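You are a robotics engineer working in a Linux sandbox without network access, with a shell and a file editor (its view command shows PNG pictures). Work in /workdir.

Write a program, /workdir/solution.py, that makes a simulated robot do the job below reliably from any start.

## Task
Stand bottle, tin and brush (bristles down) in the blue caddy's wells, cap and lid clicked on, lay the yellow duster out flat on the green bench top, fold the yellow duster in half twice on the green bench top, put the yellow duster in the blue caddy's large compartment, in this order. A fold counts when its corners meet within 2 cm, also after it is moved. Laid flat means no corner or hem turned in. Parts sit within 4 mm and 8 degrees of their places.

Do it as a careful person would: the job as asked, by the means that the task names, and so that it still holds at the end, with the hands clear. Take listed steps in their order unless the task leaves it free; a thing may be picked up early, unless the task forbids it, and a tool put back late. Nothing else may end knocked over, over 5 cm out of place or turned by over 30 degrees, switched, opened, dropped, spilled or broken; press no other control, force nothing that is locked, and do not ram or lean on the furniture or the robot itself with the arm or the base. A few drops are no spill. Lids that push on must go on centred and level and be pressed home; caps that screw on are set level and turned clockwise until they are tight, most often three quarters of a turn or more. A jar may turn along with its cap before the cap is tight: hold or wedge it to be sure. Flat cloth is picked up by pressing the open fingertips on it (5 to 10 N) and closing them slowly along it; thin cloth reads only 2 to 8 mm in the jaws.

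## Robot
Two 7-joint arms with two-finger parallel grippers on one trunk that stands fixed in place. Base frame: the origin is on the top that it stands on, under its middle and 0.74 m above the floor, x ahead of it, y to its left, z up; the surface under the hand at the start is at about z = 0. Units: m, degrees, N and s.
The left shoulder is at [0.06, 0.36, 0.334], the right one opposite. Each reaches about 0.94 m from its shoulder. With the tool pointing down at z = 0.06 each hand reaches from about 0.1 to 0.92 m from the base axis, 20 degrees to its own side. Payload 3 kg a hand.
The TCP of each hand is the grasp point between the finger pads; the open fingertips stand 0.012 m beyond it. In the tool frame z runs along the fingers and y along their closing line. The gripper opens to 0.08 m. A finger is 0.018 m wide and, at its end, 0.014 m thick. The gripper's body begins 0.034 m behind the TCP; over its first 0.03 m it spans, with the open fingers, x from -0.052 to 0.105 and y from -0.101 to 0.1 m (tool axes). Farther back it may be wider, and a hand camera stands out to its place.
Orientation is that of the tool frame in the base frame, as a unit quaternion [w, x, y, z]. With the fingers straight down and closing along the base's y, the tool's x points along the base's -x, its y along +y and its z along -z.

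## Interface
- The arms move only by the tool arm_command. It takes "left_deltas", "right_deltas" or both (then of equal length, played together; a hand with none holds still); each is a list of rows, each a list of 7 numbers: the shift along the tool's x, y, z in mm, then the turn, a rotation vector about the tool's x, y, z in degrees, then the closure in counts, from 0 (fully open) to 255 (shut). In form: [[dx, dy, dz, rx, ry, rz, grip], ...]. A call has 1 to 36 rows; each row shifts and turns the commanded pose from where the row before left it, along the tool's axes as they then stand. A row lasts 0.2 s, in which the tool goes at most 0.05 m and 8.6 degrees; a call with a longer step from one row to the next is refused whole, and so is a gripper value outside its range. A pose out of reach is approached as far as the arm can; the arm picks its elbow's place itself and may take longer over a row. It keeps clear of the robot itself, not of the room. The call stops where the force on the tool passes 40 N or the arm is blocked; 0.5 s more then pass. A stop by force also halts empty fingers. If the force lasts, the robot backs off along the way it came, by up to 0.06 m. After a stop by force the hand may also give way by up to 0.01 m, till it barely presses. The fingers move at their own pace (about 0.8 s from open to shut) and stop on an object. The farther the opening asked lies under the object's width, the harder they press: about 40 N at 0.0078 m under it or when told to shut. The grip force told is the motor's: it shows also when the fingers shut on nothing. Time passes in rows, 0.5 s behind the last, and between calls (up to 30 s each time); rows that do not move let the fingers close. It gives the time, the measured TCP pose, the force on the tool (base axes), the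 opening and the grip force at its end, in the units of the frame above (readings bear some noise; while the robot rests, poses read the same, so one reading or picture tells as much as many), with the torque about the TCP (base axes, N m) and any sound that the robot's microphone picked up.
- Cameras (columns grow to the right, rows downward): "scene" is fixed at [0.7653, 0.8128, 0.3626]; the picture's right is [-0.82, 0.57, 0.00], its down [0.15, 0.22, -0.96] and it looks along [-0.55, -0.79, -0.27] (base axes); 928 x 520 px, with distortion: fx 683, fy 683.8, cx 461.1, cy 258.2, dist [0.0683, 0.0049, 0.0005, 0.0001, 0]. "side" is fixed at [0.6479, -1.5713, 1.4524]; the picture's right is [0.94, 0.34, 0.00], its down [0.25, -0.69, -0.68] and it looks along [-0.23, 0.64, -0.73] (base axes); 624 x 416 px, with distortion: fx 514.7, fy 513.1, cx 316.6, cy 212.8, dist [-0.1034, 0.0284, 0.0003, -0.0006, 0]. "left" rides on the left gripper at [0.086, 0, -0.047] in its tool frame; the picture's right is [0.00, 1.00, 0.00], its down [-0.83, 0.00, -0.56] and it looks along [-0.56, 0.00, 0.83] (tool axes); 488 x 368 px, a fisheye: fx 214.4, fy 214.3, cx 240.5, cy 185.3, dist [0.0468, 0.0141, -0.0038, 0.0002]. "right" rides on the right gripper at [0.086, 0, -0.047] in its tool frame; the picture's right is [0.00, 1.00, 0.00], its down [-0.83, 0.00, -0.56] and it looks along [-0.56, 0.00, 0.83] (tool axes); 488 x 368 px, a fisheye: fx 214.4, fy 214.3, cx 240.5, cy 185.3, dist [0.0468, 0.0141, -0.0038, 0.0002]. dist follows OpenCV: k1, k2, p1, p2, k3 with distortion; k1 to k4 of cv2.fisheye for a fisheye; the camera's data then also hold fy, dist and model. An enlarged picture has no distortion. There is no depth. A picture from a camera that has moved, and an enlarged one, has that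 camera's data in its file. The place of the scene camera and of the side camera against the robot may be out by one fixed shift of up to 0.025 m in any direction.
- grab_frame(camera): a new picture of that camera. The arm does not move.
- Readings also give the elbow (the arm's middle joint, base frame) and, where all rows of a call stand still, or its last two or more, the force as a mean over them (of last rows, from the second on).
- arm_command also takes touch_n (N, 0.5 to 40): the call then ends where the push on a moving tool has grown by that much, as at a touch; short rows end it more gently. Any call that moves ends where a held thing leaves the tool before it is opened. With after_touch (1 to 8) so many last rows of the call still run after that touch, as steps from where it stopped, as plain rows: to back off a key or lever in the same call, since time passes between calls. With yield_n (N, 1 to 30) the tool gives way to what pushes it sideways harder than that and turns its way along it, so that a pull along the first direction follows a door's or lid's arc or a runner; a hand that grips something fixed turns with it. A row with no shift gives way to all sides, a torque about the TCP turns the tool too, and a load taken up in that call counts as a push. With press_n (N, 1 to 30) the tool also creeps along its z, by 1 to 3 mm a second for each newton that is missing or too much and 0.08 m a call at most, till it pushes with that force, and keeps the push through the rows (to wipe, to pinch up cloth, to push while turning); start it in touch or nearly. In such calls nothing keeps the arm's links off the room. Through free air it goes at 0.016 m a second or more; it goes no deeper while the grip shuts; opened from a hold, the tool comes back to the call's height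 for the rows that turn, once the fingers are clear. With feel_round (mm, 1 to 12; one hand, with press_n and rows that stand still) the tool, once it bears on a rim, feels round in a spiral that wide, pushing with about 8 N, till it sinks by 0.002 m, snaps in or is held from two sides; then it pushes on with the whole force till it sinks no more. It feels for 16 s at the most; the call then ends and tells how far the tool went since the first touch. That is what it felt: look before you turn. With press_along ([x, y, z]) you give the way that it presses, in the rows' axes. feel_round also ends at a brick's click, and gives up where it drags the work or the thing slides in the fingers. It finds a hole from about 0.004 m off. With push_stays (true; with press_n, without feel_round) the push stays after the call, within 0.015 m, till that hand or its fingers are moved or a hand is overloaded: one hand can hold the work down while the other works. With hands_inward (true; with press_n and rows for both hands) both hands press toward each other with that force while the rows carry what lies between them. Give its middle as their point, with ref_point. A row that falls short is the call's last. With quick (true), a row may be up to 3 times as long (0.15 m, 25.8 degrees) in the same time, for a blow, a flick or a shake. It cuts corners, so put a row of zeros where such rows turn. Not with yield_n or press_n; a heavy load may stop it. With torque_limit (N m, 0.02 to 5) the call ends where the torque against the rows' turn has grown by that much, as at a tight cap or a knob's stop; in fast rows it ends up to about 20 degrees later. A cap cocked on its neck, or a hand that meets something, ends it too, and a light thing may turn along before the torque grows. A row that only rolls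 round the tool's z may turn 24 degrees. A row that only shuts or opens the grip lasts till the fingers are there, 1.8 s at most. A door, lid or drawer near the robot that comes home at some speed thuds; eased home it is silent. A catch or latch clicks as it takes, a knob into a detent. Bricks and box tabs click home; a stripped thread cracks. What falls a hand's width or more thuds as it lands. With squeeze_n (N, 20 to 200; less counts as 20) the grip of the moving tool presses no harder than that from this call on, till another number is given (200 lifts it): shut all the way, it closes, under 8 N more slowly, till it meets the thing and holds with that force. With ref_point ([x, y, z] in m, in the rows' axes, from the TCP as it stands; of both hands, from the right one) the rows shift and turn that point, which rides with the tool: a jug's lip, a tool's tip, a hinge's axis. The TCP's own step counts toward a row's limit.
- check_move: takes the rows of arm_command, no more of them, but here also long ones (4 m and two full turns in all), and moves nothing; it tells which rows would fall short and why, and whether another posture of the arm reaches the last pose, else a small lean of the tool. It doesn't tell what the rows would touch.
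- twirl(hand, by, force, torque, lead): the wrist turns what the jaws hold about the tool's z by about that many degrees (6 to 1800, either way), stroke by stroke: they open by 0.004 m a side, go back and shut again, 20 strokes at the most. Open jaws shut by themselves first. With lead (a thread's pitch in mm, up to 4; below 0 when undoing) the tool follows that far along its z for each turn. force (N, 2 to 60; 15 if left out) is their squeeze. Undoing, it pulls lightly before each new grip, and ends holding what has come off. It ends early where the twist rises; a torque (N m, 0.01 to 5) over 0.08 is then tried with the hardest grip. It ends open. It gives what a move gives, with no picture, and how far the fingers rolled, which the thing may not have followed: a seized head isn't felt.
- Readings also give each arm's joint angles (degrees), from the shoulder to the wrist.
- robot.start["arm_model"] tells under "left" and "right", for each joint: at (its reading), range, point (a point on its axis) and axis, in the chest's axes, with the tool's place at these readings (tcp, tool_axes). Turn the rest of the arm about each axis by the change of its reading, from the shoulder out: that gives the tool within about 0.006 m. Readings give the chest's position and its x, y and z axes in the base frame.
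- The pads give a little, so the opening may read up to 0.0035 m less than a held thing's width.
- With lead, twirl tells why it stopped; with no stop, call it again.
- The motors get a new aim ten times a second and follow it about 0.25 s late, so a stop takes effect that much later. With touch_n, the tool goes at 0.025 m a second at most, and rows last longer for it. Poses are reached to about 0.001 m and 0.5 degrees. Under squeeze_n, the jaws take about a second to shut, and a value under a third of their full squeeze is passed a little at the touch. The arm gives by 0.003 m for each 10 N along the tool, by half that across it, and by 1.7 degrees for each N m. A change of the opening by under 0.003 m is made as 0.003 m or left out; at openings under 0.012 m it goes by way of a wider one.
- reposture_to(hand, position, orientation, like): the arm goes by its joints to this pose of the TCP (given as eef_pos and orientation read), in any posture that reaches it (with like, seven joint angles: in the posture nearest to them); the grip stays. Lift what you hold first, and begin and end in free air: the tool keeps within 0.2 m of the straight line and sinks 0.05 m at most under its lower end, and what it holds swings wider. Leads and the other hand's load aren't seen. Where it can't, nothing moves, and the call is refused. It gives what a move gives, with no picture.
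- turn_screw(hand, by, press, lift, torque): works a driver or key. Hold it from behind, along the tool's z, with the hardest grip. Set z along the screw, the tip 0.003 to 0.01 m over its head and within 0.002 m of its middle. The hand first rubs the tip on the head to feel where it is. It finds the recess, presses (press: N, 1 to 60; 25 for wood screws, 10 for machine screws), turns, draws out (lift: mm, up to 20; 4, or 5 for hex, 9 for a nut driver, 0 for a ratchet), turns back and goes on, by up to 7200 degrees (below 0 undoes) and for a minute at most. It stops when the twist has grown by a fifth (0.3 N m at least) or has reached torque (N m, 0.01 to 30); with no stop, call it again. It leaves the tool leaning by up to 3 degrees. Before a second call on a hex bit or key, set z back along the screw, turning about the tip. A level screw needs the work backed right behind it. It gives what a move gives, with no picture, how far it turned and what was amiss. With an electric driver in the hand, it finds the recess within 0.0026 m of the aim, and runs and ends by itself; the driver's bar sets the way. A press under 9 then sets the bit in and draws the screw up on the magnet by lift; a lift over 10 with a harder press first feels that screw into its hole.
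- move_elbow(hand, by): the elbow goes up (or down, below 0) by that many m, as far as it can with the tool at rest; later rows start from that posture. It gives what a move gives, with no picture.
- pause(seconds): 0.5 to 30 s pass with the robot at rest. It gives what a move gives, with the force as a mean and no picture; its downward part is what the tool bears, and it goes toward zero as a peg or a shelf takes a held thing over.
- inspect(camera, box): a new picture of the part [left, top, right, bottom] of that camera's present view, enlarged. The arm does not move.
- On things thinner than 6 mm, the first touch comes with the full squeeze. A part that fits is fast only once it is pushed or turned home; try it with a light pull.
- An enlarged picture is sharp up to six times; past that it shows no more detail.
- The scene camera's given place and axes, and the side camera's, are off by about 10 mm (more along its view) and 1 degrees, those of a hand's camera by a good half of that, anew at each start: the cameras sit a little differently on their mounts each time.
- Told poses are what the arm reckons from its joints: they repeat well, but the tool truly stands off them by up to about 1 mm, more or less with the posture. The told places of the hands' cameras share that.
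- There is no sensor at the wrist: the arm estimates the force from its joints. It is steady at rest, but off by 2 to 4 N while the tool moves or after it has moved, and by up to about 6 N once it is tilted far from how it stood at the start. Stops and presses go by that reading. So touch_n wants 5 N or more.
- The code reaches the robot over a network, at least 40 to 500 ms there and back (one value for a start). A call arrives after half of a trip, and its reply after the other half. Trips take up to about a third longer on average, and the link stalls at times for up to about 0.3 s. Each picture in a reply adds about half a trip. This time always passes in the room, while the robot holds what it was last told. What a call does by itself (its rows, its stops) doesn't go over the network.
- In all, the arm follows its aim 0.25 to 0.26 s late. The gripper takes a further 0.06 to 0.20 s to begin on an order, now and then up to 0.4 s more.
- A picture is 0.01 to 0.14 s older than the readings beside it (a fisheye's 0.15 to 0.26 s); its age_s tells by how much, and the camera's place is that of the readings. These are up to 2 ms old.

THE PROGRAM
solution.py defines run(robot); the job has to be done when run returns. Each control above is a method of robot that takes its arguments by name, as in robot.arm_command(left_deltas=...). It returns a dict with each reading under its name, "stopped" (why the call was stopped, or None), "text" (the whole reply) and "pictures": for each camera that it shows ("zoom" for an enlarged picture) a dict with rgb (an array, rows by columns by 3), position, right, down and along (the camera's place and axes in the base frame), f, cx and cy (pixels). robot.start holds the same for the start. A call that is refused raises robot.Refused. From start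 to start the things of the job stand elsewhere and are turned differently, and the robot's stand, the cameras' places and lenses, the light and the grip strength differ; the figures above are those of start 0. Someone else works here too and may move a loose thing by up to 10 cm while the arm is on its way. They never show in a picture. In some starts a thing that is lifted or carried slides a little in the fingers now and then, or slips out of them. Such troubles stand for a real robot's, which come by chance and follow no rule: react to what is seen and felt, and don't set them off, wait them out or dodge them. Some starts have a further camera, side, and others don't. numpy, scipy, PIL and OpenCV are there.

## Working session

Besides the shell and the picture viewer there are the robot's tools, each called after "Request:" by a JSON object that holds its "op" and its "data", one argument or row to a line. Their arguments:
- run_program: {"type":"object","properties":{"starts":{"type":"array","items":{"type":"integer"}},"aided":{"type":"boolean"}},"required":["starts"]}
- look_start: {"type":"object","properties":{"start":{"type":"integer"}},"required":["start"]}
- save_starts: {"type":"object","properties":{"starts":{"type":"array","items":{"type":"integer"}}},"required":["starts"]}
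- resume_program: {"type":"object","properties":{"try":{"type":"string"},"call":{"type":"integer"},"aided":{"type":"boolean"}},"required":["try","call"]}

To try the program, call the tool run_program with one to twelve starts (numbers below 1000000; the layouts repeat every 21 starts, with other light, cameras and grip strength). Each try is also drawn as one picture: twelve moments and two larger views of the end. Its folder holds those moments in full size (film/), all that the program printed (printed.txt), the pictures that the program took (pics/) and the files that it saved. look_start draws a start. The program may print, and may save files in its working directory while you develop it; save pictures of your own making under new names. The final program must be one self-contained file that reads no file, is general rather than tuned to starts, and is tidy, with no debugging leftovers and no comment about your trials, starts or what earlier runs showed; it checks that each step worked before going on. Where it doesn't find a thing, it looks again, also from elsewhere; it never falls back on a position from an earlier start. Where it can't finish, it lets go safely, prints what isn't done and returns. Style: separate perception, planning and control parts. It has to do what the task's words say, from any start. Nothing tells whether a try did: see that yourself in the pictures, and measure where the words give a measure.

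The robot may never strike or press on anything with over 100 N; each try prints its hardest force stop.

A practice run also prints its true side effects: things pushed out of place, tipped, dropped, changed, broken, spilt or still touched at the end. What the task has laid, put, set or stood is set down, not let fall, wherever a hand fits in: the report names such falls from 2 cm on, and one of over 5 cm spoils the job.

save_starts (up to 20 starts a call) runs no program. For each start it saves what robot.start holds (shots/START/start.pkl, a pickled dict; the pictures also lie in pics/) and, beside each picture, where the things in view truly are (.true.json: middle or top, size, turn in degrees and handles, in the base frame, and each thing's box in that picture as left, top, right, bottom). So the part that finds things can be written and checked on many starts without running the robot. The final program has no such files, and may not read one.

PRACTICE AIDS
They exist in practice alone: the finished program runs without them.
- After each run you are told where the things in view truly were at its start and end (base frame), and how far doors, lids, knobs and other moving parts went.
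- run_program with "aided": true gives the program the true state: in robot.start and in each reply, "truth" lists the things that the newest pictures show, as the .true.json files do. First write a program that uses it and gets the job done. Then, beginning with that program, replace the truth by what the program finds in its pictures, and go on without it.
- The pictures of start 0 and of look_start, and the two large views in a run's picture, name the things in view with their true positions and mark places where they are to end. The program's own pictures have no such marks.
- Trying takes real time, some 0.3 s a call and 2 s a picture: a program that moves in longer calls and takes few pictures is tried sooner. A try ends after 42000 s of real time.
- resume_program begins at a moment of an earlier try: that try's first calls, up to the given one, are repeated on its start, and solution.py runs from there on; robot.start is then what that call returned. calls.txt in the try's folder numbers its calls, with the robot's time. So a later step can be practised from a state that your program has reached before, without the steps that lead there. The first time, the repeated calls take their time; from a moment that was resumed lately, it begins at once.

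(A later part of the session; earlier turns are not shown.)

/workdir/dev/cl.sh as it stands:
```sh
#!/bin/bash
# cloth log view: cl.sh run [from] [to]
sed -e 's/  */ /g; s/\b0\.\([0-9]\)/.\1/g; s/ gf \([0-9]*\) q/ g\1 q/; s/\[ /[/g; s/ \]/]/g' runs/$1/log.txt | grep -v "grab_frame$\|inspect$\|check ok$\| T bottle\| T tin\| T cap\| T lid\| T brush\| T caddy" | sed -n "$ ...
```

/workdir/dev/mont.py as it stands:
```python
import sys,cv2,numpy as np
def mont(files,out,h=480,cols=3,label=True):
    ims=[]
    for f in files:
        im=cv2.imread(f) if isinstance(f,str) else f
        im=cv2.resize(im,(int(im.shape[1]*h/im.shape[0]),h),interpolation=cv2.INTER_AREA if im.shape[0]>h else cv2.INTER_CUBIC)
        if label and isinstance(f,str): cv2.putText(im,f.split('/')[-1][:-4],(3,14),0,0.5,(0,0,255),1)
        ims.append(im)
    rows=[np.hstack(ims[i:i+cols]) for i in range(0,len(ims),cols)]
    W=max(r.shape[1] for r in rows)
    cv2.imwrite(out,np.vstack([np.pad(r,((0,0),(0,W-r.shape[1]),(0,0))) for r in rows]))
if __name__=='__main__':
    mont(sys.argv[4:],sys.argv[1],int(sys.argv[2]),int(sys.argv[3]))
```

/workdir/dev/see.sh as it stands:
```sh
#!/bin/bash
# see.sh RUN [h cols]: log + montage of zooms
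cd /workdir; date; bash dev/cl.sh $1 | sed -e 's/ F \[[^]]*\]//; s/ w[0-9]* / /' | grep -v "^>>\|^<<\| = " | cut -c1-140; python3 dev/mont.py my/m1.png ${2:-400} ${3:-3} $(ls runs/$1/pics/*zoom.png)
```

Request:
{"op": "resume_program", "data": {
  "try": "038_start8",
  "call": 81,
  "aided": true
}}

```text
start 8: the program ran to its end; ended at 261 s after 37 calls; force stops 0; side effects: none; picture: runs/039_start8/film.png
truly, at the start (base frame, m): spray bottle middle [0.05, 0.149, 0.051], turned 134.0 degrees; polish tin middle [0.136, 0.182, 0.025], turned 134.0 degrees; grille brush middle [0.241, 0.283, 0.025], turned 134.0 degrees; teal cap middle [0.106, 0.105, 0.02], turned 134.0 degrees; red lid middle [0.194, 0.238, 0.014], turned 134.0 degrees; yellow duster middle [0.354, -0.015, 0.019], its own corners [[0.332, -0.123, 0.001], [0.287, -0.022, 0.001], [0.302, -0.011, 0.013], [0.46, -0.025, 0.001]], 25% lying open; green bench top top [0.247, -0.177, 0.0], turned 135.0 degrees; blue caddy's large compartment top [0.636, -0.24, 0.004], turned 135.0 degrees; blue caddy middle [0.608, -0.269, 0.013], turned 135.0 degrees; care kit board middle [0.157, 0.203, 0.004], turned 134.0 degrees; side rail middle [0.476, -0.167, -0.172], turned -45.0 degrees
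truly, at the end (base frame, m): spray bottle middle [0.05, 0.149, 0.051], turned 134.0 degrees; polish tin middle [0.136, 0.182, 0.025], turned 134.0 degrees; grille brush middle [0.241, 0.283, 0.025], turned 134.0 degrees; teal cap middle [0.106, 0.105, 0.02], turned 134.0 degrees; red lid middle [0.194, 0.238, 0.014], turned 134.0 degrees; yellow duster middle [0.439, -0.026, 0.01], its own corners [[0.33, -0.019, 0.005], [0.341, 0.013, 0.001], [0.365, -0.008, 0.003], [0.369, -0.009, 0.001]], 26% lying open; green bench top top [0.247, -0.177, 0.0], turned 135.0 degrees; blue caddy's large compartment top [0.636, -0.24, 0.004], turned 135.0 degrees; care kit board middle [0.157, 0.203, 0.004], turned 134.0 degrees
truly, parts that move: brown postal box left front ear turns from 90 (shut) to 0 (open) degrees: -0 at the start, -0 to -0 on the way, -0 at the end
```

```bash
cd /workdir && bash dev/see.sh 039_start8 400 4 | grep -v "^ T duster\| l \["
```

```text
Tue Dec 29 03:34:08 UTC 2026
 #1 t183.9 r [.2869 .3686 .3257] [131.4 19.9 -0.] gap .0798 g0 q [45 16 6 97 -13 84 -32]
 PAIRS 01:30/31 02:27/28 03:24/25 12:9/10 13:8/9 23:4/4 open .27
 QUAD [[.255, .241], [.403, .242], [.396, .388], [.248, .386]] sides [147. 146. 149. 145.] dent 15 skew -7
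{right:(.3858, .3776, .0240, 314.8058, 0, .0000, .0500)}
 #4 t190.0 r [.387 .3778 .0602] [-45.3 -.3 -.2] gap .0498 g0 q [-3 42 40 114 -43 40 -206]
 #5 t191.5 r [.3863 .3778 .0242] [-45.4 -.2 -.1] gap .0498 g0 q [0 46 36 112 -46 37 -204]
 #7 t195.7 r [.3714 .3637 .0157] [-45.2 .3 -.2] gap .005 g5 q [0 46 36 115 -48 34 -201]
 #8 t197.4 r [.3714 .3637 .0157] [-45.2 .3 -.2] gap .005 g5 q [0 46 36 115 -48 34 -201]
 OFFS along [-1. 5. -4. -0.] across [20. -10. -7. -4.] z [1. 4. 8. 8.] top .029
 #10 t205.2 r [.2237 .1736 .2372] [135.4 .6 -.1] gap .0045 g4 q [-2 -34 59 152 36 54 -62]
 OFFS along [-5. -12. 8. 8.] across [-18. 14. -1. 3.] z [36. 43. 49. 46.] top .243
 #13 t211.5 r [.3808 .3292 .0293] [135. .4 -.1] gap .0045 g4 q [-100 -42 140 122 50 34 -87]
 OFFS along [-21. -10. 13. 17.] across [-14. 19. -2. -4.] z [5. 1. 3. 1.] top .036
 #14 t214.1 r [.4231 .3713 .0905] [134.6 .4 -.1] gap .0795 g0 q [-102 -41 134 114 43 44 -84]
 #15 t216.6 r [.2774 .318 .3253] [132.4 19.8 .2] gap .0795 g0 q [-59 -24 102 109 9 80 -49]
 PAIRS 01:34/34 02:37/37 03:40/40 12:32/32 13:36/36 23:4/5 open .26
 QUAD [[.248, .221], [.372, .209], [.411, .35], [.258, .336]] sides [125. 146. 153. 115.] dent 23 skew 37
 OFFS along [-21. -10. 14. 18.] across [-13. 19. -2. -3.] z [5. 1. 3. 1.] top .029
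{right:(.3991, .3405, .0240, 307.2913, 0, .0000, .0500)}
 #19 t222.7 r [.3574 .3726 .162] [-73.3 1.4 -.7] gap .0496 g0 q [-125 -20 164 120 9 39 -208]
 * right hand out of reach, approached as far as the : row 10 (row 10: joint 3, 7 at its end (1 is at the shoulder); short by .006 m and 5.0
 #20 t224.0 r [.3576 .3703 .1536] [-72.3 .9 -1.1] gap .0496 g0 q [-124 -21 164 121 8 38 -209]
 * right hand out of reach, approached as far as the : row 1 (row 1: joint 3, 7 at its end (1 is at the shoulder); short by .01 m and 2.0 de
 #22 t228.1 r [.3405 .3574 .1354] [-72.5 1.1 -1.3] gap .0 g22 q [-122 -21 163 124 9 35 -208]
 #23 t229.8 r [.3406 .3574 .1356] [-72.5 1.1 -1.3] gap .0 g22 q [-122 -21 163 124 9 35 -208]
 OFFS along [-21. -10. 14. 18.] across [-13. 19. -2. -3.] z [5. 1. 3. 1.] top .029
 #25 t232.3 r [.3388 .3574 .0695] [-73.4 .4 -2.5] gap .0 g22 q [-122 -30 164 123 12 28 -208]
 * right hand out of reach, approached as far as the : row 3 (row 3: joint 3, 7 at its end (1 is at the shoulder); short by .01 m and 1.0 de
 OFFS along [-21. -10. 14. 18.] across [-13. 19. -2. -3.] z [5. 1. 3. 1.] top .029
 #28 t242.3 r [.6443 .3052 .0947] [135.4 .8 -.2] gap .0 g22 q [-126 -45 134 108 43 47 -105]
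 #29 t244.1 r [.6795 .3415 .0391] [135.4 .9 -.2] gap .0 g22 q [-135 -56 140 94 45 48 -104]
 OFFS along [-21. -10. 14. 18.] across [-13. 19. -2. -3.] z [5. 1. 3. 1.] top .029
 #30 t246.8 r [.722 .3837 .0995] [135.2 .8 .3] gap .0801 g0 q [-138 -61 133 77 46 61 -102]
 #31 t249.3 r [.6084 .3435 .3262] [101.7 20.3 -.4] gap .0801 g0 q [-114 -49 109 78 29 94 -60]
 #32 t254.9 swing r [.607 .3438 .3263] [101.6 20. -0.] gap .0801 g0 q [31 27 -14 80 -6 88 -39]
 #34 t258.6 r [.2851 .3345 .3261] [131.8 19.9 .1] gap .0801 g0 q [49 10 1 105 -12 82 -33]
 PAIRS 01:34/34 02:37/37 03:40/40 12:32/32 13:36/36 23:4/5 open .26
 QUAD [[.248, .221], [.372, .208], [.411, .349], [.26, .337]] sides [125. 146. 152. 116.] dent 23 skew 37
 OFFS along [-21. -10. 14. 18.] across [-13. 19. -2. -3.] z [5. 1. 3. 1.] top .029
```

View /workdir/my/m1.png

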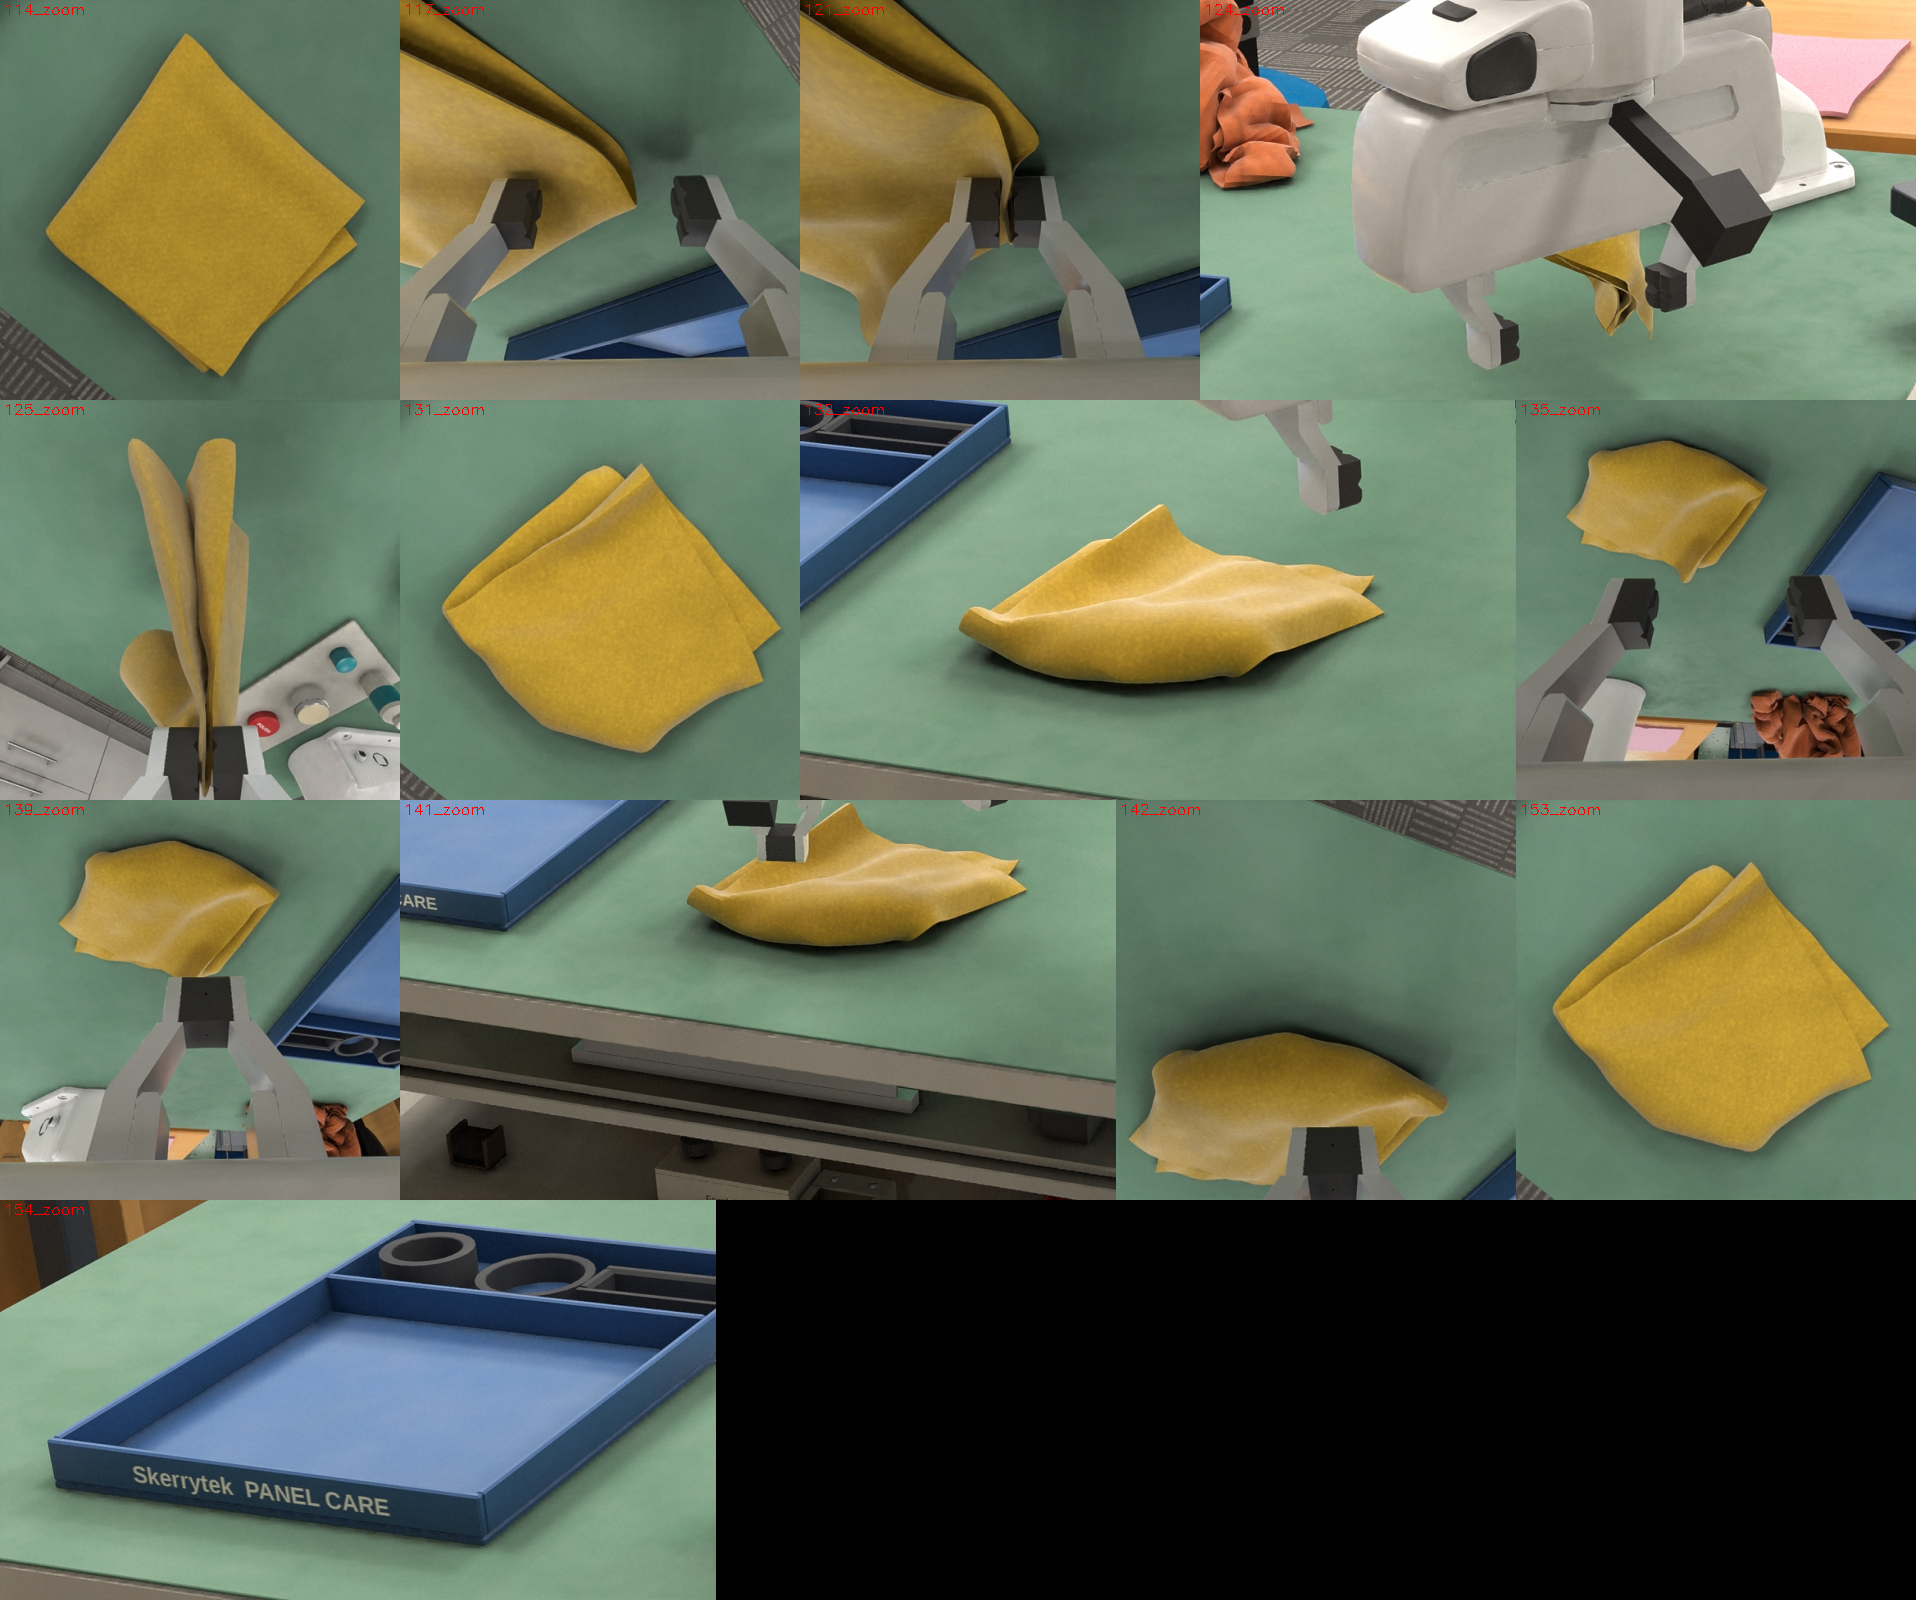

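```bash
cd /workdir && wc -l src/* dev/*.py
```

```text
   148 src/a_common.py
   387 src/b_see.py
   332 src/c_plan.py
   153 src/d_control.py
   220 src/e_job.py
   140 src/f_fold.py
    15 dev/a1.py
    19 dev/a10.py
    22 dev/a11.py
    11 dev/a12.py
    17 dev/a13.py
    14 dev/a14.py
    13 dev/a15.py
    17 dev/a16.py
     7 dev/a17.py
    12 dev/a18.py
    13 dev/a2.py
     4 dev/a3.py
    28 dev/a4.py
    39 dev/a5.py
    24 dev/a6.py
    33 dev/a7.py
    12 dev/a8.py
    26 dev/a9.py
     7 dev/b1.py
    18 dev/b2.py
    16 dev/b3.py
    24 dev/cam0.py
    61 dev/clothhook.py
    51 dev/fit0.py
    55 dev/hook.py
    84 dev/lib0.py
   167 dev/lib1.py
    13 dev/mont.py
    31 dev/offline.py
    10 dev/oview.py
    37 dev/x26.py
     9 dev/x27.py
     7 dev/x29.py
    13 dev/x30.py
    20 dev/x31.py
     9 dev/x32.py
    13 dev/x33.py
    14 dev/x34.py
    20 dev/x35.py
    22 dev/x36.py
    27 dev/x37.py
    26 dev/x38.py
    21 dev/x39.py
  2481 total
```

```bash
cd /workdir && cat src/a_common.py src/d_control.py
```

```text
"""Packs the panel-care kit into its caddy, then lays out, folds and stows the duster.

Everything is reckoned in the bench frame: the base frame turned so that u runs along the
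bench and v across it.  Lengths are in metres, angles in degrees.
"""
from collections import namedtuple
from itertools import chain, combinations, islice, product

import cv2
import numpy as np
from scipy.spatial import cKDTree
from scipy.spatial.transform import Rotation


# ======================================================================================
# Geometry and the shapes of things
# ======================================================================================

def turn(axes, *angles):
    """Rotation matrix of successive turns about the moving axes."""
    return Rotation.from_euler(axes, angles if len(angles) > 1 else angles[0], degrees=True).as_matrix()


def heading(angle):
    return np.array([np.cos(np.radians(angle)), np.sin(np.radians(angle))])


def bearing(vector):
    return float(np.degrees(np.arctan2(vector[1], vector[0])))


def wrap(angle, about=0.0, period=360.0):
    """The equivalent of an angle that is nearest to another."""
    return about + (angle - about + period / 2) % period - period / 2


def length(vector):
    return np.linalg.norm(vector, axis=-1)


def unit(vector):
    return vector / np.maximum(length(vector)[..., None], 1e-12)


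def left_of(vector):
    """A level vector turned a quarter anticlockwise."""
    return vector @ [[0, 1], [-1, 0]]


def ring(radius, z, count=96):
    return np.column_stack([radius * heading(np.arange(count) * 360 / count).T, np.full(count, z)])


def corners(half_u, half_v, z):
    return np.array([[half_u, half_v, z], [-half_u, half_v, z], [-half_u, -half_v, z], [half_u, -half_v, z]])


def lathe(*profile):
    """Points of a round body, from (radius, height) pairs."""
    return np.vstack([ring(radius, z) for radius, z in profile])


UP = np.array([0.0, 0.0, 1.0])
TO_BENCH = turn('Z', 45)
BENCH = (-0.29, 0.89, -0.34, 0.44)          # u and v limits of the bench top
HANDS = ('left', 'right')
FINGERS_DOWN = np.diag([-1.0, 1.0, -1.0])


def on_bench(point, margin=0.0):
    return BENCH[0] + margin < point[0] < BENCH[1] - margin and BENCH[2] + margin < point[1] < BENCH[3] - margin


class Pose(namedtuple('Pose', 'u v z yaw pitch roll gap', defaults=(0.0, 0.0, 0.08))):
    """A hand's pose.  At yaw 0 its camera is on the -u side and its jaws close along v;
    a positive pitch points the fingers toward the camera's side."""

    @property
    def point(self):
        return np.array(self[:3])

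    @property
    def axes(self):
        return turn('Z', self.yaw) @ FINGERS_DOWN @ turn('XY', self.roll, self.pitch)

    def but(self, **changes):
        return self._replace(**changes)

    def shifted(self, du=0.0, dv=0.0, dz=0.0):
        return self.but(u=self.u + du, v=self.v + dv, z=self.z + dz)


class Place(namedtuple('Place', 'u v z yaw tilt roll', defaults=(0.0, 0.0, 0.0))):
    """Where a thing's own frame is: its foot's middle, and how it is turned."""

    @property
    def point(self):
        return np.array(self[:3])

    @property
    def axes(self):
        return turn('ZYX', self.yaw, self.tilt, self.roll)

    def carry(self, points):
        return self.point + np.asarray(points) @ self.axes.T

    @property
    def upright(self):
        return self.tilt == 0 and self.roll == 0


CADDY_HALF, CADDY_FLOOR, CADDY_RIM = (0.110, 0.145), 0.004, 0.023
COMPARTMENT = (0.0, 0.040)                  # middle of the large compartment, in the caddy
BOARD_TOP = 0.008
DUSTER_SIDE = 0.296

# colour: the colour that a part is known by;  patch: points of the surface of that colour
# hull: points of the whole part;  width: across the jaws;  grip: height of the grasp point
# well: its place in the caddy;  seat: height of its foot there;  mouth: height where it enters
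# host: the part that it clicks on to
Part = namedtuple('Part', 'colour patch hull width height grip well seat mouth host', defaults=(None,))

CAP_HULL = lathe((0.0125, 0.0), (0.0125, 0.0225))
LID_HULL = lathe((0.025, 0.0), (0.025, 0.0125))
BRUSH_BACK = np.vstack([corners(0.0335, 0.0095, 0.017), corners(0.035, 0.009, 0.019), corners(0.033, 0.011, 0.019),
                        corners(0.035, 0.009, 0.031), corners(0.033, 0.011, 0.031), corners(0.032, 0.008, 0.034)])
PARTS = {
    'bottle': Part('teal', lathe((0.0169, 0.0295), (0.0169, 0.0552)),
                   lathe((0.017, 0.0), (0.017, 0.063), (0.0095, 0.079), (0.005, 0.086)),
                   0.034, 0.086, 0.052, (0.074, -0.103), CADDY_FLOOR, 0.026),
    'tin': Part('cream', ring(0.0205, 0.0338), lathe((0.024, 0.0), (0.024, 0.034)),
                0.048, 0.034, 0.036, (0.012, -0.103), CADDY_FLOOR, 0.018),
    'brush': Part('wood', BRUSH_BACK, np.vstack([BRUSH_BACK, corners(0.032, 0.009, 0.0)]),
                  0.022, 0.034, 0.034, (-0.062, -0.103), CADDY_FLOOR, 0.020),
    'cap': Part('teal', CAP_HULL, CAP_HULL, 0.026, 0.023, 0.0165, (0.074, -0.103), 0.0725, 0.090, 'bottle'),
    'lid': Part('red', LID_HULL, LID_HULL, 0.050, 0.013, 0.0160, (0.012, -0.103), 0.030, 0.038, 'tin'),
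}


def seat_of(name, caddy):
    """The place where a part is to end."""
    return Place(*caddy.carry([*PARTS[name].well, PARTS[name].seat]), caddy.yaw)


def in_caddy(point, caddy, margin=0.0):
    return (np.abs((point - caddy.point) @ caddy.axes)[:2] < np.add(CADDY_HALF, margin)).all()


# ======================================================================================
# Control
# ======================================================================================

ROW_TIME = 0.2
Pace = namedtuple('Pace', 'speed spin quick')        # m/s, degrees/s, whether rows are quick ones
FAST, BRISK = Pace(0.40, 90, True), Pace(0.23, 41, False)
STEADY, GENTLE, SLOW = Pace(0.14, 41, False), Pace(0.10, 30, False), Pace(0.025, 10, False)


class Arms:
    """Moves the hands through lists of poses and keeps the newest readings."""

    def __init__(self, robot):
        self.robot = robot
        self.state = robot.start
        self.model = robot.start['arm_model']
        self.chest = np.array(robot.start['chest position'])
        self.aim = {hand: Pose(0, 0, 0, 45, gap=self.gap(hand)) for hand in HANDS}
        self.sounds = ''

    def gap(self, hand):
        return self.state[hand + '_finger_gap']

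    def force(self, hand):
        return TO_BENCH @ self.state[hand + '_contact_force']

    def shoulder(self, hand):
        return TO_BENCH @ (self.chest + self.model[hand]['point'][0])

    def elbow_is_up(self, hand):
        return self.state[hand + '_elbow'][2] > 0.58

    def pose(self, hand):
        w, x, y, z = self.state[hand + '_orientation']
        axes = TO_BENCH @ Rotation.from_quat([x, y, z, w]).as_matrix() @ FINGERS_DOWN
        yaw, roll, pitch = Rotation.from_matrix(axes).as_euler('ZXY', degrees=True)
        aim = self.aim[hand]
        return Pose(*TO_BENCH @ self.state[hand + '_eef_pos'], wrap(yaw, aim.yaw), pitch, -roll, aim.gap)

    def rows(self, paths, pace):
        """Rows that lead each hand through its poses, the hands reaching them together."""
        paths = {hand: np.array([self.pose(hand), *(path if isinstance(path, list) else [path])])
                 for hand, path in paths.items()}
        spans = np.array([np.diff(path, axis=0) for path in paths.values()])
        times = np.maximum(length(spans[..., :3]) / pace.speed, np.abs(spans[..., 3:6]).sum(axis=-1) / pace.spin)
        counts = np.maximum(np.ceil(times.max(axis=0) / ROW_TIME - 1e-6), 1).astype(int)
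        rows = {hand: [] for hand in paths}
        for hand, path in paths.items():
            for start, end, count in zip(path, path[1:], counts):
                poses = [Pose(*values) for values in np.linspace(start, end, count + 1)]
                for a, b in zip(poses, poses[1:]):
                    shift = 1000 * (b.point - a.point) @ a.axes
                    spin = Rotation.from_matrix(a.axes.T @ b.axes).as_rotvec(degrees=True)
                    rows[hand].append(np.round([*shift, *spin, 255 * np.clip(1 - end[6] / 0.08, 0, 1)], 4).tolist())
        return rows

    def play(self, rows, **options):
        """Plays rows; False if they were cut short."""
        for first in range(0, len(next(iter(rows.values()))), 36):
            self.note(self.robot.arm_command(**{hand + '_deltas': rows[hand][first:first + 36] for hand in rows},
                                             **options))
            if self.state['stopped'] or any('out of reach' in key for key in self.state):
                return False
        return True

    def note(self, reply):
        self.state = reply
        self.sounds += str(reply.get('heard', ''))

    def move(self, paths, pace=BRISK, rest=0, **options):
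        """Leads hands through poses and lets them rest for so many rows; False if stopped."""
        rows = self.rows(paths, pace)
        for hand, path in paths.items():
            rows[hand] += [[0, 0, 0, 0, 0, 0, rows[hand][-1][6]]] * rest
            self.aim[hand] = path[-1] if isinstance(path, list) else path
        return self.play(rows, **(dict(quick=True) if pace.quick else {}), **options)

    def can_move(self, paths):
        rows = self.rows(paths, Pace(0.5, 100, True))
        reply = self.robot.check_move(**{hand + '_deltas': rows[hand][:36] for hand in rows})
        return 'fall short' not in reply['text']

    def grip(self, hand, gap):
        self.move({hand: self.pose(hand).but(gap=gap)})

    def press(self, hand, force, rows, **options):
        """Presses straight down, however the hand leans."""
        pose = self.pose(hand)
        return self.move({hand: pose}, rest=rows - 1, press_n=force, press_along=(-UP @ pose.axes).tolist(), **options)

    def pinch(self, hands, force):
        """Presses the open fingertips on cloth and closes them along it.  False if a hand got nothing."""
        paths = {}
        for hand in hands:
            pose = self.pose(hand)
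            gaps = np.linspace(pose.gap, 0.015, int(max(self.aim[hand].gap for hand in hands) / 0.01) + 1)
            paths[hand] = [pose] * 3 + [pose.but(gap=gap).shifted(0.0003 * (i % 2)) for i, gap in enumerate(gaps)][1:]
        return (self.move(paths, press_n=force)
                and self.move({hand: self.pose(hand).but(gap=0.0).shifted(dz=0.001) for hand in hands})
                and self.hold_cloth(hands))

    def hold_cloth(self, hands):
        return all(self.gap(hand) > 0.0008 for hand in hands)

    def swing(self, hand, pose, joints):
        """Goes to a pose by the joints, into the posture nearest to the given one."""
        x, y, z, w = Rotation.from_matrix(TO_BENCH.T @ pose.axes).as_quat()
        try:
            self.note(self.robot.reposture_to(hand=hand, position=(pose.point @ TO_BENCH).tolist(),
                                              orientation=[w, x, y, z], like=[float(q) for q in joints]))
        except self.robot.Refused:
            return False
        self.aim[hand] = pose.but(gap=self.aim[hand].gap)
        return not self.state['stopped']

    def swing_out(self, hand, pose, elbow=30):
        """Goes to a pose with the elbow swung outward, away from the post between the arms."""
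        side = 1 if hand == 'right' else -1
        toward = bearing(pose.point - self.shoulder(hand))
        wrist = side * (toward - pose.yaw) + 0.4 * elbow
        return self.swing(hand, pose, [side * (toward - 45) - elbow, 20, elbow, 130, -0.7 * elbow, 40, wrist])


class Eye:
    """The right hand's camera."""

    def __init__(self, robot, arms):
        self.robot, self.arms = robot, arms
        self.mount, self.cast = np.zeros(6), np.zeros(2)
        self.lens = Picture(robot.start['pictures']['right'], self.mount)
        pose = arms.pose('right')
        self.offset, self.attitude = (self.lens.origin - pose.point) @ pose.axes, pose.axes.T @ self.lens.axes

    def over(self, u, v, z, yaw, pitch=20.0):
        """The hand's pose that puts the camera at a point."""
        return Pose(*(np.array([u, v, z]) - Pose(0, 0, 0, yaw, pitch).axes @ self.offset), yaw, pitch)

    def look(self):
        return Picture(self.robot.grab_frame(camera='right')['pictures']['right'], self.mount, self.cast)

    def zoom(self, point, radius):
        """An enlarged picture of a ball about a point."""
        pose = self.arms.pose('right')
        self.lens.told_origin, self.lens.told_axes = pose.point + pose.axes @ self.offset, pose.axes @ self.attitude
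        self.lens.remount(self.mount)
        size = np.array(self.lens.rgb.shape[1::-1])
        half = np.clip(np.arctan(radius / length(point - self.lens.origin)) * self.lens.focal[0], 30, 150)
        middle = np.clip(self.lens.project(np.array(point)), half, size - half)
        box = [int(x) for x in (*(middle - half), *(middle + half))]
        return Picture(self.robot.inspect(camera='right', box=box)['pictures']['zoom'], self.mount, self.cast)
```

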